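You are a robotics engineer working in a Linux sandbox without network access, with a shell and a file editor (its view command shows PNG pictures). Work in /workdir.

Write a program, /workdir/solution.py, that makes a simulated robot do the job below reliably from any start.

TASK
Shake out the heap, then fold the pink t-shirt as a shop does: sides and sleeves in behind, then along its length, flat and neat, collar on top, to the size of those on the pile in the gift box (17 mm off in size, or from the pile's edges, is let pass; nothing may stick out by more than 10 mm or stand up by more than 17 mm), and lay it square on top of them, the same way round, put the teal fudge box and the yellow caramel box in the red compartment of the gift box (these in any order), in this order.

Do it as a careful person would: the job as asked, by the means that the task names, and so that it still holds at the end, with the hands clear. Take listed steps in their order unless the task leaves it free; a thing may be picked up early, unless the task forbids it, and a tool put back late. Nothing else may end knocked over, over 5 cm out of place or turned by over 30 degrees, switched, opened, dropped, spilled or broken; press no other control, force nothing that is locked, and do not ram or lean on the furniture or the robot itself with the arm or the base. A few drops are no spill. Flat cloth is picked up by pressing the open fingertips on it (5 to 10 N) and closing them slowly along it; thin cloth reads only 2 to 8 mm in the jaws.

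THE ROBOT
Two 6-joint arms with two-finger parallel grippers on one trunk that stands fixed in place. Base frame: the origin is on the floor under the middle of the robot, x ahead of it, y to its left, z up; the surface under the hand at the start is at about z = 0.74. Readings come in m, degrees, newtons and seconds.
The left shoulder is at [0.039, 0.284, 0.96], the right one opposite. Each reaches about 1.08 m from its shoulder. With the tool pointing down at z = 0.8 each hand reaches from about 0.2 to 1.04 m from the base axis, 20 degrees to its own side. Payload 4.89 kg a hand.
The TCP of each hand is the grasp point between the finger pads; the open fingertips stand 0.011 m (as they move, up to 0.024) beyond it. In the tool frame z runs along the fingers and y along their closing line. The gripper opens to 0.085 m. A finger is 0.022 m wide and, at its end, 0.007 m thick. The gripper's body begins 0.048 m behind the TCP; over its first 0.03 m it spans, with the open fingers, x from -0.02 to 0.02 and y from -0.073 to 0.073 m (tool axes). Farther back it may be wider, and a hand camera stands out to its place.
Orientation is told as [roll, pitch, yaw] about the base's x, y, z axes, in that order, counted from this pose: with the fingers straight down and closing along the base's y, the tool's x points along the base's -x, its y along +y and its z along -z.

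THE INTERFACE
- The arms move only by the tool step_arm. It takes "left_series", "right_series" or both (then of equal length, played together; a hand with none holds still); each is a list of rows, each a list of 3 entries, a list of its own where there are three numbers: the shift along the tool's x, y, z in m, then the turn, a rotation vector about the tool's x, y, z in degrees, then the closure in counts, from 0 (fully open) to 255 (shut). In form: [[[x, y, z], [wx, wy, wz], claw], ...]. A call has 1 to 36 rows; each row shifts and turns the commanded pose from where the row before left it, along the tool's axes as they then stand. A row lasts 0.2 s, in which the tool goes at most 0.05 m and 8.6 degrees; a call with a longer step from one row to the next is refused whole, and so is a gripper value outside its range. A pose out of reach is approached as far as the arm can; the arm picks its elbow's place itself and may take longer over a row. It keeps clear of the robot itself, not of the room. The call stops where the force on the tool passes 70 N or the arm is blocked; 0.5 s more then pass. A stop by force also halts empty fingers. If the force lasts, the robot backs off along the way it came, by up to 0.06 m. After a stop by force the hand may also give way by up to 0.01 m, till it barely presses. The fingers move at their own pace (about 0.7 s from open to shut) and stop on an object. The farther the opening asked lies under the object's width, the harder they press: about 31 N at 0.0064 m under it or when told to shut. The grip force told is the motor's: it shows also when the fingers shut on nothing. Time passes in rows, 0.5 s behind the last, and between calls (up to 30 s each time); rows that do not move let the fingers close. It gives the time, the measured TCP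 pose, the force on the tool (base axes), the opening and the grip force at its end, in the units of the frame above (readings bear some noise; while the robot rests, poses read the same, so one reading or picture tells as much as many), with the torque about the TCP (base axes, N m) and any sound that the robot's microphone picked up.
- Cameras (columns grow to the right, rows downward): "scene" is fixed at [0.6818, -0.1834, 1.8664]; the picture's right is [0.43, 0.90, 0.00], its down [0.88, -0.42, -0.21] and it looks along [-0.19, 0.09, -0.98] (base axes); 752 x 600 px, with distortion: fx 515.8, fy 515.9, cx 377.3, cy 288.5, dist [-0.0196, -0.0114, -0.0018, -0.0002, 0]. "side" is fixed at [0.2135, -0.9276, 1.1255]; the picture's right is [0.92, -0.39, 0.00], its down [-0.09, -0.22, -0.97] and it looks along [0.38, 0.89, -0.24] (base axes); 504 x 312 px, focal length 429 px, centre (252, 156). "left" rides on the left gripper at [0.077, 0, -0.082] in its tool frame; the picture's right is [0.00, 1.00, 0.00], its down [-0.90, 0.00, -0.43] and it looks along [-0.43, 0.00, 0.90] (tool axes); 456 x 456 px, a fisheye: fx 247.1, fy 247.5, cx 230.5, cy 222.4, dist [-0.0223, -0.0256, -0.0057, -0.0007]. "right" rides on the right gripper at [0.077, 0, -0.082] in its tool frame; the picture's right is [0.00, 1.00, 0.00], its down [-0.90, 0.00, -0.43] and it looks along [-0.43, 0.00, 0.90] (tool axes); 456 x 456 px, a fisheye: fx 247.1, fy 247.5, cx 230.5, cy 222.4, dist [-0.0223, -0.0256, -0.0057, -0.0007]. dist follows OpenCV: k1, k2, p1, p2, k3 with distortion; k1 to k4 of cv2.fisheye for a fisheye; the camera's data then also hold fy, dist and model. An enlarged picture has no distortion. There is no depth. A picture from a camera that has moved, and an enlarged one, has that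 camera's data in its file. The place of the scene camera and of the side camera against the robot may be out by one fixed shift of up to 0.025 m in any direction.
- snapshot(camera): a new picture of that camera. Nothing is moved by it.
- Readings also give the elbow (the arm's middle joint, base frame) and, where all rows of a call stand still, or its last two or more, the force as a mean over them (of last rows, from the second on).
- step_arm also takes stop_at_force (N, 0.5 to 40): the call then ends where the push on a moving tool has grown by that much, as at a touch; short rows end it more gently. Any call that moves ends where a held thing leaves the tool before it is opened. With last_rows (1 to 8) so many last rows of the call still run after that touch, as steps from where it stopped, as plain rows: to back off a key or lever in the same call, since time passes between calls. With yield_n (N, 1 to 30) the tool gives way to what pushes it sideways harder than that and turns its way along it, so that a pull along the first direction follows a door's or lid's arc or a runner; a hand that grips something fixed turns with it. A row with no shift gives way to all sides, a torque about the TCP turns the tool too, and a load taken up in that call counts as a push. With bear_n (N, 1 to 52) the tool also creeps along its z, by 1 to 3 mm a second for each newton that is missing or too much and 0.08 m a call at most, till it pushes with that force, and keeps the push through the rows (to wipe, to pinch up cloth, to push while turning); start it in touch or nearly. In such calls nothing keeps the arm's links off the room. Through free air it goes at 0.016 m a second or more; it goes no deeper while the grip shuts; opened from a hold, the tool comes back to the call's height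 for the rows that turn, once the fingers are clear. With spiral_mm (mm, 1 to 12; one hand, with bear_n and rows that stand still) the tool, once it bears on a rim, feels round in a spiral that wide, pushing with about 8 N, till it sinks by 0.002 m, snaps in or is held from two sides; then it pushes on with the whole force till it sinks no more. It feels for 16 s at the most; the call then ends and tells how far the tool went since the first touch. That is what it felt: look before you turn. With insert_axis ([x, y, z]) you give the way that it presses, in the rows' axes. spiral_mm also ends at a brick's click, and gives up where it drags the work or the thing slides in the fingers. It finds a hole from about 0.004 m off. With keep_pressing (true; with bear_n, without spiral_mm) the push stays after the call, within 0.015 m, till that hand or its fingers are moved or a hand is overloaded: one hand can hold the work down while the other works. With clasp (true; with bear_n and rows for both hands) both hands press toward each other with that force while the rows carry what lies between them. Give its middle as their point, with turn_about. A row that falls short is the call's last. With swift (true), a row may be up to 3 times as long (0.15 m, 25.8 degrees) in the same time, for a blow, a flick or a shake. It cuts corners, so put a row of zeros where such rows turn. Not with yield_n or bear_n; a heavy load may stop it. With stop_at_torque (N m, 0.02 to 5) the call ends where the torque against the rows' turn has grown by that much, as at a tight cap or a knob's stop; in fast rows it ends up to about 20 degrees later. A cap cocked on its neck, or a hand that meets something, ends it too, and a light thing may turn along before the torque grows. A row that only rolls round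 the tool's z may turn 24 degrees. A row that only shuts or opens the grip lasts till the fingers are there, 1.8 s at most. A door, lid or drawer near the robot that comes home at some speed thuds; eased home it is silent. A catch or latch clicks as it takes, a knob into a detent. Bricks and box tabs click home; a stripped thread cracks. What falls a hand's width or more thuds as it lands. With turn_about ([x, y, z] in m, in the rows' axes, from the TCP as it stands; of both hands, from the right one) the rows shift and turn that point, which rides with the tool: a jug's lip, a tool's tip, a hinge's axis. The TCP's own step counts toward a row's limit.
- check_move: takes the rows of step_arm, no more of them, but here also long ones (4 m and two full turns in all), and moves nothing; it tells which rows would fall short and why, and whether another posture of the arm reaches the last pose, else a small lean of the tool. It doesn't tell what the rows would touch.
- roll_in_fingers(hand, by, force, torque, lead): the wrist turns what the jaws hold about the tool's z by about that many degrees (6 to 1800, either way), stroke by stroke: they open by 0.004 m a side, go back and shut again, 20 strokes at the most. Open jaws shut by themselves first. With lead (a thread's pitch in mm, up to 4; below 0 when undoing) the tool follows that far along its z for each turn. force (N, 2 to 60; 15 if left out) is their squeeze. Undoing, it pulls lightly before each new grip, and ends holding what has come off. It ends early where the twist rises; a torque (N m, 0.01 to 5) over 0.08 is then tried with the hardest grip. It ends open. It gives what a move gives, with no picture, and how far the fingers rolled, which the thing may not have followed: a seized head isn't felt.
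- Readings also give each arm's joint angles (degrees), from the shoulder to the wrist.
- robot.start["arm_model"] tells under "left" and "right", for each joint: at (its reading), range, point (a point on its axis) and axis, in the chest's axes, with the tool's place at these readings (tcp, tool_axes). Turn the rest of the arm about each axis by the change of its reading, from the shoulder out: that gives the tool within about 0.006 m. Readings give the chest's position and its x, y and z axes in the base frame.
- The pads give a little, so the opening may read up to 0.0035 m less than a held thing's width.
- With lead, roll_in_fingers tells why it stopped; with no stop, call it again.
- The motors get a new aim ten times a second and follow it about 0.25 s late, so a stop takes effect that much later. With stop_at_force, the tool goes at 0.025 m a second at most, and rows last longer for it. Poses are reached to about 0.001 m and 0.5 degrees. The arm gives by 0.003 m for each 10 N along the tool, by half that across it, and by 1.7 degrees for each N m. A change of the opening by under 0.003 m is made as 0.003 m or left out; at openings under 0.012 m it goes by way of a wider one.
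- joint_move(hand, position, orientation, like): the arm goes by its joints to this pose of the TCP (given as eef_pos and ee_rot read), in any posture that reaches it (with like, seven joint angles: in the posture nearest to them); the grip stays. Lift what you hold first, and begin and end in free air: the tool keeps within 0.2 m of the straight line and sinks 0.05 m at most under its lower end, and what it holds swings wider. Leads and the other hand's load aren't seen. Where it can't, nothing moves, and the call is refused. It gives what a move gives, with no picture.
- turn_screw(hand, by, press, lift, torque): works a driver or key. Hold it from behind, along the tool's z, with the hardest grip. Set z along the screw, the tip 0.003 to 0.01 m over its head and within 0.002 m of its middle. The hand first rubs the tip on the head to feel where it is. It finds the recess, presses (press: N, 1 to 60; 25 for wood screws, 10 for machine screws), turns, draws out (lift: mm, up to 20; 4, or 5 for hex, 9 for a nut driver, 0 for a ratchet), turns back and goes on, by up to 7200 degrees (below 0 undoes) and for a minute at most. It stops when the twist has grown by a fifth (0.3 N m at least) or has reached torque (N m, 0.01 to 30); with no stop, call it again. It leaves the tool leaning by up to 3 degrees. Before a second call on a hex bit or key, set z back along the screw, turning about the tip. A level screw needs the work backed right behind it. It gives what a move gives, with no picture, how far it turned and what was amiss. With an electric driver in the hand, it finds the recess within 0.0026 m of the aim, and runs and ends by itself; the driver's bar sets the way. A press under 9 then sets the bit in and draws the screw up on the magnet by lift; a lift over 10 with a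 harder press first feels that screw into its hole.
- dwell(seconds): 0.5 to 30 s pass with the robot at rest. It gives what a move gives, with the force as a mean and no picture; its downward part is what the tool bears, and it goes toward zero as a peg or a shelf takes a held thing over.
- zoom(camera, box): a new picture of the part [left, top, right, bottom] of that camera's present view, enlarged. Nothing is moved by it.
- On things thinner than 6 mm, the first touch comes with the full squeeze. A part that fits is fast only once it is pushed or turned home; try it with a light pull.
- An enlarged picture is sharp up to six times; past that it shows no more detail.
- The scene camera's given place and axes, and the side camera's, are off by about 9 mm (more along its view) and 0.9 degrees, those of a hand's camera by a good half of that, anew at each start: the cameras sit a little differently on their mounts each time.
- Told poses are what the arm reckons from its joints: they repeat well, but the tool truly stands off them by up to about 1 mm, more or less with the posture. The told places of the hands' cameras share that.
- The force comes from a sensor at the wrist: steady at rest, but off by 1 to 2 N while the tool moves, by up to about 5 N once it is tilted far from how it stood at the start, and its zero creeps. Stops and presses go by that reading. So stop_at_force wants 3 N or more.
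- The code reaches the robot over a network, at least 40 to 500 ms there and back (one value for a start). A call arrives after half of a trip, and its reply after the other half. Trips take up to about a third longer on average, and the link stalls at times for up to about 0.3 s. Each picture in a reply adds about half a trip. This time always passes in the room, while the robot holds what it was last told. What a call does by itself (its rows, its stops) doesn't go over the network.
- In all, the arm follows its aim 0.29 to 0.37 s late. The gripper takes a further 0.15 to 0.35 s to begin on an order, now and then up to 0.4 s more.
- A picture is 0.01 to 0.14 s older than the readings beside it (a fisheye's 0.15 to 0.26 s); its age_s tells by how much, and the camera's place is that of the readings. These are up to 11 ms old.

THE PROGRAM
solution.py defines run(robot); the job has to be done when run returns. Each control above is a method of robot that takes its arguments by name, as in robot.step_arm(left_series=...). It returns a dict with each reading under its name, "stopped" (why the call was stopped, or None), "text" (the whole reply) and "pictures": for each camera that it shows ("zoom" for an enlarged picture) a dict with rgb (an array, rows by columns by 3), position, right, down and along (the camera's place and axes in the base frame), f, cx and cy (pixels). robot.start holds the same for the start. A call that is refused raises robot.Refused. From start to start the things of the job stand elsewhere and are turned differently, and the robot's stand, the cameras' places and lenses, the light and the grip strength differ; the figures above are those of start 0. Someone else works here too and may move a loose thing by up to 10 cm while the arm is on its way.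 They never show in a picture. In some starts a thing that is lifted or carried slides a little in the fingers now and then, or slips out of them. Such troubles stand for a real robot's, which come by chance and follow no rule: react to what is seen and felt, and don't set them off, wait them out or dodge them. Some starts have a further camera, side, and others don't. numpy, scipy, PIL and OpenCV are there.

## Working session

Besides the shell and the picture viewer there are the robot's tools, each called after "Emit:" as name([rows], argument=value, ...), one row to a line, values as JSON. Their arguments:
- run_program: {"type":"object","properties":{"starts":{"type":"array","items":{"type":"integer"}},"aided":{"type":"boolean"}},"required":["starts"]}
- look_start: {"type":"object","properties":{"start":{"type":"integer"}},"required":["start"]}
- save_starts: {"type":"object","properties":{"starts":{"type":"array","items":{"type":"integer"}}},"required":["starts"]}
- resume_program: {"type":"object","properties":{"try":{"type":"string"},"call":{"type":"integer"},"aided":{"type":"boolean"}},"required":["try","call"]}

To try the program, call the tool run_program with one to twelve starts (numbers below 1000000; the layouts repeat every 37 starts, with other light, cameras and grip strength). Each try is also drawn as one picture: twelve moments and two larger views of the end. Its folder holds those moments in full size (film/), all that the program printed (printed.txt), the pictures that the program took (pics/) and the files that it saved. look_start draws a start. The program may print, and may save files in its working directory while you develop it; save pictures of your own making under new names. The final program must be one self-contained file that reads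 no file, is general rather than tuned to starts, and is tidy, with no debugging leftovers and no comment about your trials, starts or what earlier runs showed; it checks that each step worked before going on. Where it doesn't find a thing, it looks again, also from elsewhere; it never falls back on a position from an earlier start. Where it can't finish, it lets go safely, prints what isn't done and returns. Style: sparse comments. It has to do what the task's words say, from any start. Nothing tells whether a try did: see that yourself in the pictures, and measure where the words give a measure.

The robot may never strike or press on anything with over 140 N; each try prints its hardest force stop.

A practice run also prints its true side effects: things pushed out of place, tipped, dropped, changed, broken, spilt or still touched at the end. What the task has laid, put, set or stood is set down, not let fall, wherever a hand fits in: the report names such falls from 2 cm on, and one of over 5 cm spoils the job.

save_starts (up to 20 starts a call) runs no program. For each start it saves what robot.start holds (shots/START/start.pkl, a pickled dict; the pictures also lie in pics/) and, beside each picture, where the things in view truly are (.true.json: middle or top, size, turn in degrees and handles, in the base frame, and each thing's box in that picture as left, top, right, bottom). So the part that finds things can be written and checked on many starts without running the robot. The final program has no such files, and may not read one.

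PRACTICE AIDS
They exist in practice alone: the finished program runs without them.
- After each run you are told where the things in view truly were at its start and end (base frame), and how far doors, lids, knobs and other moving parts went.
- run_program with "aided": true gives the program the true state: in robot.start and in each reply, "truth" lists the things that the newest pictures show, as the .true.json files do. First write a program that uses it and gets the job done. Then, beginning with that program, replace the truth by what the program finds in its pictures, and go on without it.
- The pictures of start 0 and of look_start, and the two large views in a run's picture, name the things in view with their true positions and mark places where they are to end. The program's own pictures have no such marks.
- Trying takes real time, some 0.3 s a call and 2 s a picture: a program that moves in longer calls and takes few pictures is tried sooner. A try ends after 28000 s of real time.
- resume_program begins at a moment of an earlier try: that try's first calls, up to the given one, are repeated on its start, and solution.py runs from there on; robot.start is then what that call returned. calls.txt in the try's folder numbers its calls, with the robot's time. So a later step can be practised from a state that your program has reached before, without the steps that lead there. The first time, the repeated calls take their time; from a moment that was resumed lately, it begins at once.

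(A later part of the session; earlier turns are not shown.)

View /workdir/dev/v.jpg

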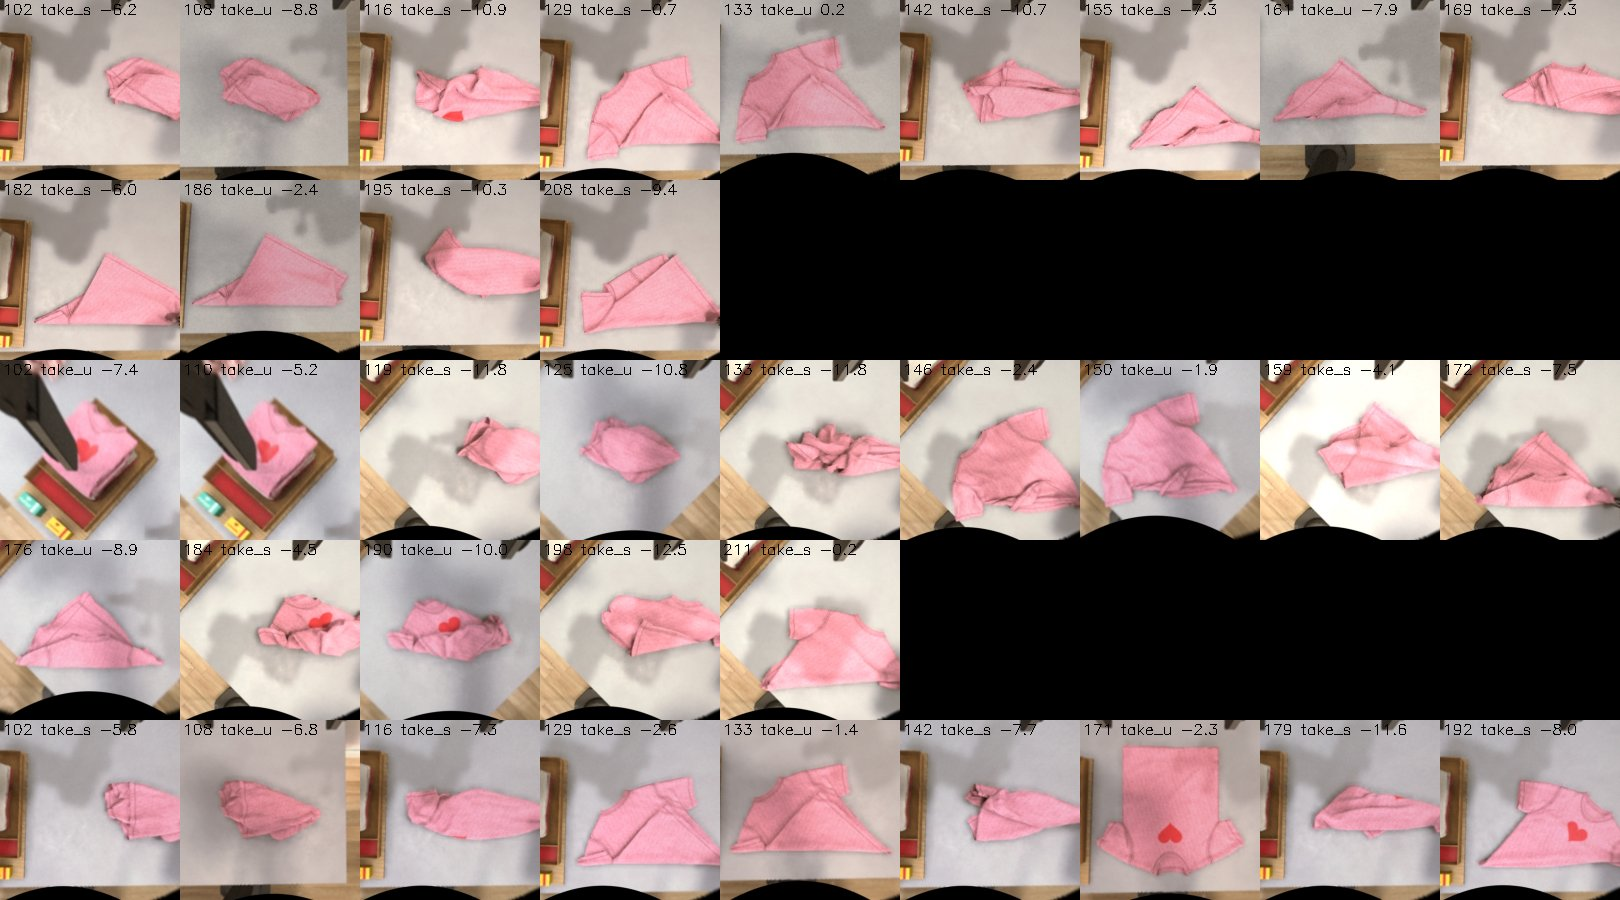

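```bash
cd /workdir && wc -l src/*.py && cat src/10_motion.py
```

```text
  308 src/10_motion.py
  152 src/20_vision.py
  198 src/30_finding.py
  146 src/40_site.py
  424 src/50_shirt.py
  103 src/60_sweets.py
   17 src/70_run.py
 1348 total
from itertools import product

import cv2
import numpy as np
from scipy import ndimage, optimize
from scipy.spatial import cKDTree
from scipy.spatial.transform import Rotation

HANDS = ("left", "right")
UP = np.array([0.0, 0.0, 1.0])
TOOL_DOWN = np.diag([-1.0, 1.0, -1.0])
SHUT = 255
STRETCHED = 0.806

TABLE = 0.74
BOARD_TOP, BOX_FLOOR, PILE_TOP = TABLE + 0.008, TABLE + 0.012, TABLE + 0.052
CLEAR = TABLE + 0.17
SWEET_LENGTH, SWEET_WIDTH, SWEET_HEIGHT = 0.075, 0.036, 0.024
SHIRT_LENGTH = 0.43


class Setback(Exception):
    """A step didn't work."""


class Missed(Setback):
    """A grasp took nothing, so the step can simply be tried again."""


def unit(v):
    v = np.asarray(v, float)
    return v / (np.linalg.norm(v) + 1e-12)


def norm(v):
    return float(np.linalg.norm(v))


def rms(v):
    return float(np.sqrt(np.mean(np.square(v))))


def bearing(v):
    return float(np.degrees(np.arctan2(v[1], v[0])))


def heading(deg):
    return np.array([np.cos(np.radians(deg)), np.sin(np.radians(deg))])


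def perp(v):
    return np.array([-v[1], v[0]])


def wrap(deg, period=360.0):
    return (deg + period / 2) % period - period / 2


def first_found(results):
    return next((result for result in results if result is not None), None)


def in_step(stages):
    return {h: [stage[h] for stage in stages] for h in stages[0]}


def claw_for(opening):
    return int(np.clip(round(SHUT * (1 - opening / 0.0852)), 0, SHUT))


def tip_length(opening):
    return 0.0239 - 2.5 * max(opening - 0.012, 0.0) ** 2


def orientation(yaw, lean):
    """Tool axes for a yaw and a lean: the way, and by how many degrees, the fingers point off the vertical."""
    tilt = Rotation.from_rotvec([lean[1], -lean[0], 0.0], degrees=True)
    return (tilt * Rotation.from_euler("z", yaw, degrees=True)).as_matrix() @ TOOL_DOWN


def yaw_and_lean(axes):
    lean = unit(axes[:2, 2]) * np.degrees(np.arccos(np.clip(-axes[2, 2], -1, 1)))
    return bearing((orientation(0, lean) @ TOOL_DOWN).T @ -axes[:, 0]), lean


def fingertips_at(place, z, yaw, lean, opening=0.004):
    """Where the TCP is when the fingertips stand over a place with their lowest corner at height z."""
    axes = orientation(yaw, lean)
    corner = max(np.abs(axes[2]) @ (0.011, opening / 2 + 0.005, 0.0), np.abs(axes[2]) @ (0.02, 0.05 + opening / 4, -0.05))
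    return np.append(place[:2], z + corner) - tip_length(opening) * axes[:, 2]


def apart(a, b):
    """The least room between two sets of balls."""
    return float((np.linalg.norm(a[:, None, :3] - b[None, :, :3], axis=-1) - a[:, None, 3] - b[None, :, 3]).min())


class Pose:
    """A waypoint; what is None stays as it is."""

    def __init__(self, p=None, yaw=None, lean=None, claw=None):
        self.p = None if p is None else np.array(p, float)
        self.lean = None if lean is None else np.array(lean, float)
        self.yaw, self.claw = yaw, claw

    def after(self, other):
        pairs = zip((self.p, self.yaw, self.lean, self.claw), (other.p, other.yaw, other.lean, other.claw))
        return Pose(*(old if new is None else new for new, old in pairs))


class Arms:
    def __init__(self, robot):
        self.robot = robot
        self.now = robot.start
        self.claw = {h: SHUT if self.now[h + "_grasp_force"] > 5 else claw_for(self.opening(h)) for h in HANDS}
        self.base = {"left": np.array([0.06, 0.42, 0.96]), "right": np.array([0.06, -0.42, 0.96])}

    def position(self, hand):
        return np.array(self.now[hand + "_eef_pos"])

    def axes(self, hand):
        return Rotation.from_euler("xyz", self.now[hand + "_ee_rot"], degrees=True).as_matrix() @ TOOL_DOWN

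    def force(self, hand):
        return np.array(self.now[hand + "_ft_force"])

    def opening(self, hand):
        return self.now[hand + "_opening"]

    def arm_bearing(self, hand, p):
        d = p[:2] - self.base[hand][:2]
        offset = np.degrees(np.arcsin(min(1.0, 0.134 / max(norm(d), 1e-6))))
        return bearing(d) + (offset if hand == "left" else -offset)

    def pose(self, hand):
        p, axes = self.position(hand), self.axes(hand)
        yaw, lean = yaw_and_lean(axes)
        middle = self.arm_bearing(hand, p - 0.242 * axes[:, 2])
        return Pose(p, middle + wrap(yaw - middle), lean, self.claw[hand])

    def wrist(self, hand, p, along):
        """The wrist's three joints, from the tool back to the forearm's end, and the step from the arm's plane inward."""
        last = p - 0.242 * along
        across = np.append(perp(heading(self.arm_bearing(hand, last))), 0.0)
        inward = across * (-0.134 if hand == "left" else 0.134)
        middle = last - 0.1 * unit(np.cross(along, across))
        return last, middle, middle - inward, inward

    def span(self, hand, p, lean):
        """Distance from shoulder to wrist that a pose asks of the arm."""
        return norm(self.wrist(hand, p, orientation(0, lean)[:, 2])[2] - self.base[hand])

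    def body(self, hand, p, axes):
        """Balls (x, y, z, radius) that cover an arm."""
        last, middle, first, inward = self.wrist(hand, p, axes[:, 2])
        base = self.base[hand]
        span = min(norm(first - base), 0.816)
        way = unit(first - base)
        foot = (0.425 ** 2 - 0.392 ** 2 + span ** 2) / (2 * span)
        elbow = base + foot * way + np.sqrt(max(0.425 ** 2 - foot ** 2, 0.0)) * unit(UP - way[2] * way)
        x, y, z = axes.T
        links = [(base + inward, elbow + inward, 0.06), (elbow + 1.1 * inward, elbow, 0.068), (elbow, first, 0.048),
                 (first, middle, 0.05), (middle, last + 0.2 * (last - middle), 0.048),
                 (last - 0.02 * z, p - 0.085 * z, 0.045), (p - 0.06 * z - 0.055 * y, p - 0.06 * z + 0.055 * y, 0.024),
                 (p - 0.09 * z, p - 0.09 * z + 0.077 * x, 0.026), (p - 0.02 * y, p + 0.02 * y, 0.02)]
        steps = np.linspace(0, 1, 9)[:, None]
        return np.vstack([np.c_[a + steps * (b - a), np.full(len(steps), r)] for a, b, r in links])

    def gap(self, tools):
        """The least room between the two arms, for a place and axes of each tool."""
        return apart(*(self.body(h, *tools[h]) for h in HANDS))

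    def cramped(self, hand, p, lean):
        """Whether the wrist would come too near the arm's own foot."""
        wrist = p - 0.242 * orientation(0, lean)[:, 2]
        return norm(wrist[:2] - self.base[hand][:2]) < np.interp(p[2], [0.8, 0.9, 1.1], [0.29, 0.24, 0.21])

    def fits(self, hand, p, lean):
        return self.span(hand, p, lean) <= STRETCHED and not self.cramped(hand, p, lean)

    def reaching(self, hand, p, lean=(0.0, 0.0)):
        """The lean nearest to the given one with which the arm reaches p."""
        lean = np.array(lean, float)
        if self.fits(hand, p, lean):
            return lean
        outward = unit(p[:2] - self.base[hand][:2])
        most = (-45.0 if self.cramped(hand, p, lean) else 68.0) * outward
        low, high = 0.0, 1.0
        for _ in range(9):
            mid = (low + high) / 2
            low, high = (low, mid) if self.fits(hand, p, lean + mid * (most - lean)) else (mid, high)
        return lean + high * (most - lean)

    def tips_at(self, hand, place, z, yaw, lean=(0.0, 0.0), opening=0.004):
        """The pose that brings the fingertips to height z over a place, leaning more where the reach asks for it."""
        for _ in range(2):
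            lean = self.reaching(hand, fingertips_at(place, z, yaw, lean, opening), lean)
        return Pose(fingertips_at(place, z, yaw, lean, opening), yaw, lean)

    def tips(self, hand):
        return self.position(hand) + tip_length(self.opening(hand)) * self.axes(hand)[:, 2]

    def yaw_for(self, hand, place, yaw, period=360.0):
        """The equivalent yaw nearest to the middle of the wrist's range."""
        middle = self.arm_bearing(hand, np.asarray(place))
        return middle + wrap(yaw - middle, period)

    def path(self, ways, step, turn):
        """Yields the tools' places and axes, and the claws, from row to row."""
        at = {h: self.pose(h) for h in ways}
        for i in range(max(len(w) for w in ways.values())):
            goal = {h: w[i].after(at[h]) if i < len(w) else at[h] for h, w in ways.items()}
            ends = {h: [self.reaching(h, q.p, q.lean) for q in (at[h], goal[h])] for h in ways}
            count = max(max(norm(goal[h].p - at[h].p) / step,
                            np.hypot(goal[h].yaw - at[h].yaw, norm(ends[h][1] - ends[h][0])) / turn) for h in ways)
            count = max(1, int(np.ceil(count - 1e-6)))
            for k in range(1, count + 1):
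                t, tools = k / count, {}
                for h in ways:
                    p = at[h].p + t * (goal[h].p - at[h].p)
                    lean = self.reaching(h, p, ends[h][0] + t * (ends[h][1] - ends[h][0]))
                    tools[h] = (p, orientation(at[h].yaw + t * (goal[h].yaw - at[h].yaw), lean))
                yield tools, {h: goal[h].claw for h in ways}
            at = goal

    def crowding(self, ways):
        """How much the arms lack of a safe gap between them, summed along the ways."""
        still = {h: (self.position(h), self.axes(h)) for h in HANDS}
        return sum(max(0.035 - self.gap({**still, **tools}), 0.0) ** 2 for tools, _ in self.path(ways, 0.04, 12.0))

    def rows(self, ways, step, turn):
        state = {h: (self.position(h) - self.give(h), self.axes(h)) for h in ways}
        series = {h: [] for h in ways}
        for tools, claws in self.path(ways, step, turn):
            self.append_rows(series, state, tools, claws, max(step, 0.048), max(turn, 8.2))
        return series

    @staticmethod
    def append_rows(series, state, targets, claws, longest, widest):
        turns = {h: Rotation.from_matrix(state[h][1].T @ axes) for h, (_, axes) in targets.items()}
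        parts = max(max(norm(p - state[h][0]) / longest, np.degrees(turns[h].magnitude()) / widest)
                    for h, (p, _) in targets.items())
        parts = max(1, int(np.ceil(parts - 0.03)))
        for h, (p, _) in targets.items():
            shift, turn = (p - state[h][0]) / parts, turns[h].as_rotvec(degrees=True) / parts
            for _ in range(parts):
                here, axes = state[h]
                series[h].append([(axes.T @ shift).tolist(), turn.tolist(), int(claws[h])])
                state[h] = (here + shift, axes @ Rotation.from_rotvec(turn, degrees=True).as_matrix())

    def give(self, hand):
        """How far a push from below holds the tool off its commanded place."""
        push = self.force(hand)[2]
        return UP * 0.0003 * push if push > 3 and self.axes(hand)[2, 2] < -0.8 else np.zeros(3)

    def play(self, series, **options):
        """Runs rows; False where a stop or the reach cut them short."""
        for first in range(0, len(next(iter(series.values()))), 36):
            part = {h: rows[first:first + 36] for h, rows in series.items()}
            self.now = self.robot.step_arm(**{h + "_series": rows for h, rows in part.items()}, **options)
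            self.claw.update({h: rows[-1][2] for h, rows in part.items()})
            if self.now["stopped"] or "out of reach" in self.now["text"]:
                return False
        return True

    def go(self, ways, step=0.048, turn=8.0, **options):
        """Leads the hands through their waypoints, in step with each other."""
        ways = {h: w if isinstance(w, list) else [w] for h, w in ways.items()}
        if step > 0.048 or turn > 8.2:
            options["swift"] = True
        return self.play(self.rows(ways, step, turn), **options)

    def work_claws(self, hands, claws, **options):
        return self.play({h: [[[0, 0, 0], [0, 0, 0], c] for c in claws] for h in hands}, **options)

    def routes(self, goals):
        """Ways to the goals above all that stands on the table: both hands at once, or one waiting for the other."""
        ways = {}
        for h, goal in goals.items():
            here = self.pose(h)
            goal = goal.after(here)
            floor = CLEAR if norm(goal.p[:2] - here.p[:2]) > 0.08 else 0.0
            over = np.append(goal.p[:2], max(goal.p[2], floor))
            ways[h] = [Pose(np.append(here.p[:2], max(here.p[2], floor))), Pose(over, goal.yaw, goal.lean, goal.claw), goal]
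        routes = [ways]
        if len(ways) == 2:
            for first, second in (HANDS, HANDS[::-1]):
                (rise, over, goal), aside = ways[second], self.parked(second)
                for wait in (Pose(), Pose((aside.p + over.p) / 2, over.yaw, over.lean), aside):
                    routes.append({first: [*ways[first][:2], Pose(), ways[first][2]], second: [rise, wait, over, goal]})
                routes.append({first: [ways[first][0], Pose(), *ways[first][1:], Pose()], second: [rise, aside, Pose(), over, goal]})
        return routes

    def travel(self, goals, settle=0):
        """Takes empty hands to their goals, clear of each other."""
        for attempt in range(3):
            routes = self.routes(goals)
            route = next((route for route in routes[attempt:] if self.crowding(route) < 1e-4), None)
            route = route or sorted(routes, key=self.crowding)[attempt % len(routes)]
            if self.go({h: way + [Pose()] * settle for h, way in route.items()}, step=0.11, turn=20.0):
                return True
            if "other arm" not in self.now["text"]:
                break
        return False

    def parked(self, hand):
        side = 1 if hand == "left" else -1
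        return Pose([0.45, side * 0.5, 1.08], side * 20.0, (0, 0))
```

```bash
cd /workdir && cat src/50_shirt.py
```

```text
class Folder:
    """Shakes the shirt out, folds it face down on the bench, and lays it on the pile."""

    TRIES = 20
    CUFF_SCORE = -5.0

    def __init__(self, site):
        self.site, self.arms, self.eyes, self.bench = site, site.arms, site.eyes, site.bench
        self.middle = site.heap
        self.next_cuff = None
        self.tries_left = self.TRIES

    @property
    def fussy(self):
        return self.tries_left > self.TRIES // 2

    def work(self):
        steps = (self.take_up, self.shake_by_one_cuff, self.take_second_cuff, self.shake_by_both_cuffs, self.smooth,
                 self.fold_left, self.fold_right, self.fold_length, self.lay_on_pile, self.pat, self.check_pile)
        while True:
            try:
                for step in steps:
                    self.repeat_if_missed(step)
                return
            except Setback as setback:
                self.put_down()
                self.tries_left -= 1
                if not self.tries_left:
                    raise
                print(f"Shaking the shirt out again: {setback}.")

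    @staticmethod
    def repeat_if_missed(step):
        for _ in range(2):
            try:
                return step()
            except Missed:
                pass
        return step()

    def holding(self, hands):
        return all(self.arms.opening(h) > 0.0008 for h in hands)

    def pinch(self, grips, opening=0.04, force=7.0, z=TABLE + 0.003, high=0.08):
        """Presses the open fingertips on the cloth and shuts them; a grip is a place, a yaw and a lean."""
        arms = self.arms

        def above(height):
            return {h: arms.tips_at(h, place, z + height, yaw, lean, opening).after(Pose(claw=claw_for(opening)))
                    for h, (place, yaw, lean) in grips.items()}

        arms.travel(above(high))
        arms.go(in_step([above(0.03), above(0.008), above(0.0)]))
        if any(norm(arms.tips(h)[:2] - grips[h][0]) > 0.012 or arms.tips(h)[2] > z + 0.04 for h in grips):
            self.let_go(grips)
            raise Missed("a hand didn't get to the cloth")
        arms.work_claws(grips, [SHUT], bear_n=force)
        if not self.holding(grips):
            self.let_go(grips)
            raise Missed("the fingers closed on nothing")

    def carry(self, stages, **options):
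        done = self.arms.go(in_step(stages), **options)
        if not self.holding(stages[0]):
            raise Setback("the shirt slipped")
        if not done and "stop_at_force" not in options:
            raise Setback("an arm was stopped")

    def let_go(self, hands, opening=0.04, wipe=(0.0, 0.0)):
        """Opens the fingers and draws them off; with wipe, they first brush the pinched edge down that way."""
        arms, ways = self.arms, {}
        arms.work_claws(hands, [claw_for(opening)])
        for h in hands:
            here = arms.pose(h)
            ends = [here.p + share * np.append(wipe, 0.0) for share in (1, 0.75, 0.5, 0.25)]
            p = next((end for end in ends if norm(arms.reaching(h, end, here.lean)) < 45), here.p)
            back = p - 0.03 * arms.axes(h)[:, 2]
            ways[h] = [Pose(p), Pose(back), Pose(back + 0.045 * UP)]
        arms.go(ways)

    def put_down(self):
        """Lays whatever the hands still hold out on the bench."""
        arms, at = self.arms, self.site.at
        hands = [h for h in HANDS if arms.claw[h] == SHUT]
        held = [h for h in hands if self.holding([h])]
        if any(arms.position(h)[2] > TABLE + 0.08 or not self.site.on_bench(arms.position(h)) for h in held):
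            lifted = {h: Pose(np.append(arms.position(h)[:2], TABLE + 0.5)) for h in held}
            if len(held) == 2:
                half = norm(arms.position("left") - arms.position("right")) / 2
                arms.go(in_step([lifted] + [{h: Pose(at(u, side * half, height)) for h, side in zip(HANDS, (1, -1))}
                                            for u, height in ((0.35, 0.45), (0.1, 0.04))]))
            else:
                (hand, other), side = (HANDS, 1) if held == ["left"] else (HANDS[::-1], -1)
                arms.travel({other: arms.parked(other).after(Pose(claw=0))})
                arms.go({hand: [lifted[hand], Pose(at(0.22, -0.1 * side, 0.55), None, (0, 0)), Pose(at(0.22, 0.2 * side, 0.04))]})
                hands = held
            self.middle = self.bench.at(0.22)
        if hands:
            self.let_go(hands)

    def left_aside(self):
        v = max(0.42, self.bench.of(self.middle)[1] + 0.35)
        return {"left": Pose(self.site.at(0.15, v, 0.3), self.bench.yaw, (0, 0), 0)}

    def see(self, z=TABLE + 0.005, height=0.5):
        """A picture of the shirt from straight above, and its outline."""
        for _ in range(3):
            view = self.eyes.look("right", self.middle - 0.045 * self.bench.along, height, self.bench.yaw, self.left_aside())
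            outline = find_cloth(view, self.middle, 0.45, z=z)
            if outline is None:
                outline = self.eyes.search(lambda seen: find_cloth(seen, *Site.WHOLE_TABLE), "the shirt")
            expected, self.middle = self.middle, (outline.min(0) + outline.max(0)) / 2
            if norm(self.middle - expected) < 0.1:
                break
        return view, outline

    def take_up(self):
        """Takes a cuff in the right hand; failing that, a corner."""
        site, arms, z = self.site, self.arms, TABLE + 0.002
        views, site.heap_views = site.heap_views, []
        sightings = [(view, find_cloth(view, self.middle, 0.3, z=z)) for view in views]
        sightings = [s for s in sightings if s[1] is not None] or [self.see(z, 0.42)]
        score, cuff, side = max((find_cuff(*s, z) for s in sightings), key=lambda found: found[0])
        outline, way = sightings[-1][1], self.next_cuff
        for _ in range(3):
            if way is not None or score < -3 or not self.within_reach(cuff.origin):
                break
            view = self.eyes.look("right", cuff.at(-0.06), 0.34, cuff.yaw, {"left": arms.parked("left")})
            outline, expected = find_cloth(view, cuff.at(-0.08), 0.35, z=z), cuff
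            if outline is None:
                raise Missed("the shirt has gone")
            score, cuff, side = find_cuff(view, outline, z)
            if score >= self.CUFF_SCORE and norm(expected.origin - cuff.origin) < 0.015:
                yaw = arms.yaw_for("right", cuff.origin, cuff.yaw)
                return self.pinch({"right": (cuff.at(-0.024, 0.023 * side), yaw, (0, 0))}, high=0.14)
        arms.travel({"left": arms.parked("left")})
        clear = np.array([p for p in outline[::3] if self.within_reach(p)])
        if len(clear) < 10:
            return self.take_from_box(outline)
        if way is None:
            way = heading(self.bench.yaw + (125 if self.tries_left % 2 else 55))
        self.pinch_tip("right", farthest(clear, way), outline, 0)

    def within_reach(self, place):
        return self.site.on_bench(place) and norm(place - self.arms.base["right"][:2]) < 0.98

    def take_from_box(self, outline):
        pile = self.site.pile
        place = pile.at(*np.clip(pile.of(outline.mean(0)) - 0.06, -0.07, 0.07))
        yaw = self.arms.arm_bearing("right", place)
        self.pinch({"right": (place, yaw, (0, 0))}, z=PILE_TOP + 0.01, high=0.12)
        self.carry([{"right": Pose(np.append(self.site.pile.at(-0.1, -0.1), PILE_TOP + 0.3))}])

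    def pinch_tip(self, hand, tip, outline, turn):
        outward = tip - outline[np.linalg.norm(outline - tip, axis=1) < 0.06].mean(0)
        yaw = self.arms.yaw_for(hand, tip, bearing(outward) + turn)
        self.pinch({hand: (tip - 0.008 * unit(outward), yaw, (0, 0))}, high=0.14)

    def shake_by_one_cuff(self):
        """Shakes the shirt and lays it across the bench, which leaves the other sleeve on top at its far end."""
        at, u = self.site.at, 0.25
        self.next_cuff = None
        top = at(u, 0.03, 0.62)
        way = [Pose(self.arms.position("right") + rise * UP) for rise in (0.025, 0.2)] + [Pose(top, self.bench.yaw - 90, (0, 0))]
        way += [Pose(top - 0.1 * UP), Pose(top)] * 3 + [Pose(), Pose()]
        self.carry([{"right": pose} for pose in way], step=0.101, turn=14.0)
        self.middle = self.bench.at(u - 0.03)
        self.carry([{"right": Pose(at(*place))} for place in
                    ((u, 0.16, 0.6), (u - 0.01, 0.13, 0.48), (u - 0.06, -0.25, 0.08), (u - 0.06, -0.31, 0.05))])

    def see_laid(self, z=TABLE + 0.01):
        """The left hand's picture and outline of the shirt, while the right still holds it."""
        view = self.eyes.look("left", self.middle + 0.14 * self.bench.left - 0.04 * self.bench.along, 0.4, self.bench.yaw)
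        outline = find_cloth(view, self.middle, 0.4, z=z)
        if outline is None:
            raise Setback("the shirt isn't where it was laid")
        return view, outline, z

    def take_second_cuff(self, any_corner=True):
        arms, (view, outline, z) = self.arms, self.see_laid()
        held = arms.position("right")[:2]
        away = np.linalg.norm(outline - held, axis=1)
        score, cuff, _ = find_cuff(view, outline, z)
        if score >= self.CUFF_SCORE - (0 if any_corner else 2) and norm(cuff.origin - held) > 0.38:
            top = np.sign(cuff.left @ (cuff.origin - held))
            self.pinch({"left": (cuff.at(-0.008, 0.012 * top), arms.yaw_for("left", cuff.origin, cuff.yaw + 180), (0, 0))})
        elif any_corner and away.max() > 0.4:
            self.pinch_tip("left", outline[np.argmax(away)], outline, 180)
        else:
            raise Setback("its other cuff isn't to be seen")

    def spread(self, u, height, half):
        v = min(half, 0.235)
        return {h: Pose(self.site.at(u, across, height), self.bench.yaw - 90, (0, 0)) for h, across in zip(HANDS, (v, v - 2 * half))}

    def shake_by_both_cuffs(self):
        """Shakes the shirt, stretched between the hands, and lays it down with its hem away from the robot."""
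        arms, u, end = self.arms, 0.22, 0.07
        for again in (True, True, False):
            half = min(0.205, norm(arms.position("left") - arms.position("right")) / 2)
            self.carry([{h: Pose(arms.position(h) + 0.15 * UP) for h in HANDS}, self.spread(u, 0.47, half)], step=0.06)
            self.carry([self.spread(u, 0.47, 0.275)], stop_at_force=3)
            half = norm(arms.position("left") - arms.position("right")) / 2 - 0.006
            self.carry([self.spread(u, height, half) for height in (0.39, 0.49, 0.39, 0.49, 0.49)], step=0.11)
            self.carry([self.spread(end + du, height, half) for du, height in ((0.4, 0.42), (0.38, 0.36), (0.06, 0.06), (0.0, 0.03))])
            self.middle = self.bench.at(end + 0.17)
            self.let_go(["left"])
            if open_hem(self.see_laid()[1], self.bench):
                return self.let_go(["right"])
            if again:
                self.repeat_if_missed(lambda: self.take_second_cuff(False))
        raise Setback("it doesn't hang by both cuffs")

    def smooth(self):
        """Lifts the shirt by its hem and draws it out to its full length, which unrolls the shoulders and sleeves."""
        hem = open_hem(self.see()[1], self.bench)
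        if hem is None:
            raise Setback("its hem doesn't lie open")
        half = hem.width / 2 - 0.018
        self.pinch({h: (hem.at(-0.015, side * half), hem.yaw - 90, (0, 0)) for h, side in zip(HANDS, (1, -1))})

        def holding(frame, u, height):
            return {h: self.arms.tips_at(h, frame.at(u, side * (half + 0.001)), TABLE + height, frame.yaw - 90)
                    for h, side in zip(HANDS, (1, -1))}

        end = self.site.hem_line
        way = ((0.17, 0.2), (0.11, 0.39), (-0.1, 0.43), (-0.1, 0.43), (-0.07, 0.37), (0.31, 0.035), (end - 0.015, 0.03), (end, 0.008))
        self.middle = self.bench.at(end - 0.2)
        self.carry([holding(hem, -0.02, 0.04)] + [holding(self.bench, *place) for place in way])
        self.let_go(HANDS, wipe=0.03 * self.bench.along)

    def see_body(self, width, z=TABLE + 0.005):
        """Checks that the shirt lies face down, at full length and about that wide."""
        view, outline = self.see(z)
        face_up = print_area(view, outline, TABLE) > 0.0025
        self.next_cuff = None if width < 0.2 else self.bench.left if face_up else -self.bench.left
        if face_up:
            raise Setback("it lies face up")
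        body = body_of(outline, self.bench)
        if body is None or abs(body.length - SHIRT_LENGTH) > 0.025 or abs(body.width - width) > 0.025:
            raise Setback("it doesn't lie flat")
        return body, outline

    def fold_left(self):
        self.eyes.true_height("right", self.middle, TABLE + 0.004, 0.3, self.bench.yaw, self.left_aside())
        body, outline = self.see_body(0.32)
        if self.fussy and lopsided(outline, body) > 0.02:
            raise Setback("a shoulder is rolled up")
        self.fold_side(body, outline, 1)

    def fold_right(self):
        self.fold_side(*self.see_body(0.155 + self.site.pile.width / 2), -1)

    def fold_side(self, body, outline, side):
        """Lays a side and its sleeve over the back, a little farther at the shoulder, which spreads when it is lifted."""
        out, opening = side * body.left, 0.03
        hem_hand, cuff_hand = HANDS[::side]
        u, v = body.of(outline).T

        def arc(place, extra, steep, land):
            width, level = self.site.pile.width + extra, np.clip(body.of(place)[0], -0.3, -0.05)
            line = width / 2 if side > 0 else width - v[np.abs(u - level) < 0.02].max()
            reach, t = (place - body.origin) @ out - line, np.linspace(0, 1, 9)[:, None]
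            radius = reach - opening / 2 * np.minimum(1, 3 * t)
            return np.c_[place + (radius * np.cos(np.pi * t) - reach) * out,
                         TABLE + steep * radius * np.sin(np.pi * t) + 0.004 + (land - 0.004) * t]

        corner, cuff = farthest(outline, body.along + out), farthest(outline, out)
        for from_hem, from_cuff in sorted(product((0.022, 0.04, 0.06, 0.08), (0.02, 0.04, 0.06)), key=sum):
            arcs = {hem_hand: arc(corner - 0.011 * out - from_hem * body.along, 0.0, 1.0, 0.008),
                    cuff_hand: arc(cuff - from_cuff * out, -0.012, 0.8, 0.01 if side > 0 else 0.02)}
            grips = self.fold_grips(arcs, body.yaw)
            if grips:
                break
        else:
            raise Setback("the arms can't both get at it")
        self.pinch({h: (arcs[h][0, :2], *grips[h]) for h in HANDS}, opening)
        self.carry([{h: self.arms.tips_at(h, arcs[h][k], arcs[h][k, 2], *grips[h]) for h in HANDS} for k in range(1, 9)], step=0.04)
        self.let_go(HANDS, 0.035, -0.025 * out)
        self.middle = self.middle - 0.07 * out

    def fold_grips(self, arcs, yaw):
        """For two hands' arcs, the least turned and leaned grips with which the arms reach and keep apart."""
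        arms, choices = self.arms, {}
        for h, arc in arcs.items():
            choices[h] = []
            for turn in (0, 15, -15, 30, -30, 45, -45):
                for way in (yaw + turn, yaw + turn + 180):
                    way = arms.yaw_for(h, arc[0], way)
                    for tilt in (0, 12, -12, 24, -24, 33, -33, 40, -40):
                        lean = tilt * heading(way)
                        places = [fingertips_at(p, p[2], way, lean) for p in (arc[0], arc[0] + 0.08 * UP, arc[4], arc[8] + 0.08 * UP)]
                        off = abs(way - arms.arm_bearing(h, arc[0]))
                        if off < 150 and all(arms.fits(h, p, lean) for p in places):
                            bodies = [arms.body(h, p, orientation(way, lean)) for p in places]
                            choices[h].append((turn ** 2 + tilt ** 2 + off, way, lean, bodies))
        pairs = sorted(((a, b) for a in choices["left"] for b in choices["right"]), key=lambda ab: ab[0][0] + ab[1][0])
        for margin in (0.045, 0.025):
            for pair in pairs:
                if all(apart(a, b) > margin for a, b in zip(pair[0][3], pair[1][3])):
                    return {h: choice[1:3] for h, choice in zip(HANDS, pair)}
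        return None

    def astride(self, hand, frame, u, z, half, roll):
        """A hand to its side of a frame's middle line, closing along it, pitched only as the reach asks; or None."""
        side = 1 if hand == "left" else -1
        level = frame.yaw - 90 * side
        for pitch in range(0, 55, 5):
            axes = Rotation.from_rotvec(np.append(-pitch * frame.left, 0), degrees=True).apply(orientation(level, roll * frame.left).T).T
            yaw, lean = yaw_and_lean(axes)
            pose = Pose(fingertips_at(frame.at(u, side * half), z, yaw, lean), level + wrap(yaw - level), lean)
            if self.arms.fits(hand, pose.p, lean):
                return pose
        return None

    def pair(self, frame, u, z, half, rolls=(-15, 15)):
        """Both hands side by side, their fingertips either side of a frame's middle line."""
        return {h: self.astride(h, frame, u, z, half, roll)
                or self.arms.tips_at(h, frame.at(u, side * half), z, frame.yaw - 90 * side, roll * frame.left)
                for h, side, roll in zip(HANDS, (1, -1), rolls)}

    def pinch_across(self, grip, half, opening, z, rolls=(-15, 15)):
        self.pinch({h: (grip.at(0, side * half), grip.yaw - 90 * side, roll * grip.left)
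                    for h, side, roll in zip(HANDS, (1, -1), rolls)}, opening, 10.0, z)

    def rolls_for(self, u, half, most):
        """The least sideways leans with which both hands get that far over the pile; or None."""
        rolls = [first_found(roll if self.astride(h, self.site.pile, u, PILE_TOP + 0.24, half, roll) else None
                             for roll in range(least, most + 1, 5)) for h, least in zip(HANDS, (-15, 15))]
        return None if None in rolls else rolls

    def fold_length(self):
        """Lays the collar's half over the hem's, first drawing the strip nearer where the reach asks for it."""
        outline = self.see_body(self.site.pile.width - 0.008, TABLE + 0.008)[1]
        strip = squared(outline, self.bench)
        if self.fussy and sticking_out(outline, strip) > 0.014:
            raise Setback("something sticks out of the folded sides")
        half, inset = 0.068, 0.034
        grip = Frame(strip.at(inset - strip.length / 2), strip.yaw)
        self.pinch_across(grip, half, 0.04, TABLE + 0.006)
        radius = self.site.pile.length - inset
        pull = np.clip(1.3 * (norm(grip.at(2 * radius) - self.arms.base["left"][:2]) - 0.93), 0, 0.14)
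        way = [(-0.005, 0.02), (-pull, 0.02)] if pull > 0.02 else []
        crease = radius + (way[-1][0] if way else 0)
        for t in np.linspace(0.1, 1, 10):
            way.append((crease - (radius - 0.025 * min(1, 2 * t)) * np.cos(np.pi * t),
                        0.008 + 0.02 * t + 0.75 * (radius - 0.025) * np.sin(np.pi * t)))
        self.middle = grip.at(crease + 0.11)
        self.carry([self.pair(grip, u, TABLE + height, half + 0.001) for u, height in way], step=0.04)
        self.let_go(HANDS, 0.035, 0.04 * strip.along)

    def see_bundle(self, view, outline, frame, z, allowed):
        """Checks that the shirt lies print up, folded to the pile's size."""
        pile, bundle = self.site.pile, squared(outline, frame)
        if print_area(view, outline, z) < 0.0015 or sticking_out(outline, bundle) > allowed:
            raise Setback("it isn't folded neatly")
        if max(abs(bundle.length + 0.003 - pile.length), abs(bundle.width + 0.003 - pile.width)) > allowed + 0.002:
            raise Setback("it isn't folded to size")
        return bundle

    def lay_on_pile(self):
        self.site.measure_pile()
        z = TABLE + 0.018
        view, outline = self.see(z, 0.42)
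        self.move_bundle(self.see_bundle(view, outline, self.bench, z, 0.03))

    def move_bundle(self, bundle):
        """Lifts the folded shirt by its fold and lays it on the pile, collar first.

        The hands keep their sideways lean throughout, since a change shears the hanging shirt. Where they can't get
        over the pile's far end, they swing the collar out to it.
        """
        pile, half = self.site.pile, 0.064
        hanging, start, end = pile.length - 0.03, pile.length / 2 + 0.012, 0.031 - pile.length / 2
        choices = [(start, 30)] + [(u, 45) for u in np.arange(0.005, end, -0.01)]
        far, rolls = next(((u, rolls) for u, most in choices if (rolls := self.rolls_for(u, half, most))), (end, (15, 45)))

        def holding(frame, way):
            return [self.pair(frame, u, PILE_TOP + height, half, rolls) for u, height in way]

        grip, low = Frame(bundle.at(0.017 - bundle.length / 2), bundle.yaw), TABLE - PILE_TOP
        self.pinch_across(grip, half, 0.05, TABLE + 0.006, rolls)
        self.middle = bundle.origin
        self.carry(holding(grip, ((0.03, low + 0.07), (0.15, low + 0.21), (0.17, hanging + 0.04))))
        self.middle = pile.origin
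        if far == start:
            self.carry(holding(pile, [(start, hanging + 0.04)] + [(start, hanging + 0.02)] * 3), step=0.035)
            way = ((start - 0.015, hanging), (start - 0.065, hanging - 0.025), (end + 0.025, 0.05), (end, 0.015))
        else:
            self.carry(holding(pile, [(far, hanging + 0.035)] * 3), step=0.035)
            swing = ((-0.08, 0.035), (-0.16, 0.035), (-0.08, 0.035), (0.0, 0.015), (-0.04, -0.115), (-0.08, -0.165))
            self.carry(holding(pile, [(far + du, hanging + dz) for du, dz in swing]), step=0.147, turn=25.0)
            way = [(end, 0.015)]
        self.carry(holding(pile, way), step=0.03)
        self.let_go(HANDS, 0.045)

    def pat(self):
        """Pats the shirt flat with the left hand's open fingertips, from the fold to the shoulders."""
        arms, pile, way = self.arms, self.site.pile, []
        lean = norm(arms.reaching("left", np.append(pile.at(0.072), PILE_TOP + 0.05)))
        outward = bearing(pile.origin - arms.base["left"][:2])
        yaw = pile.yaw if lean < 8 else outward if lean < 33 else outward + 174
        for row, (u, depth) in enumerate(((-0.095, 0.007), (-0.03, 0.009), (0.005, 0.011), (0.04, 0.011), (0.072, 0.01))):
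            for v in (0.023, -0.023)[::1 if row % 2 else -1]:
                high, low = (arms.tips_at("left", pile.at(u, v), PILE_TOP + z, yaw, (0, 0), 0.085) for z in (0.05, depth))
                if norm(high.lean) < 58:
                    way += [high, high, low, low, high]
        if way:
            arms.travel({"left": way[0].after(Pose(claw=0)), "right": arms.parked("right")})
            arms.go({"left": way})

    def check_pile(self):
        """Checks the shirt against the pile's edges."""
        z, view = PILE_TOP + 0.016, self.site.follow_box()
        pile, outline = self.site.pile, find_cloth(view, self.site.pile.origin, 0.3, z=z)
        if outline is None:
            raise Setback("it isn't on the pile")
        bundle = self.see_bundle(view, outline, pile, z, 0.012)
        u, v = pile.of(outline).T
        off = np.array([u.max(), -u.min(), v.max(), -v.min()]) - np.repeat([pile.length, pile.width], 2) / 2
        if off.max() > 0.010 or off.min() < -0.015 or abs(bundle.yaw - pile.yaw) > 4:
            raise Setback("it doesn't lie square on the pile")
```

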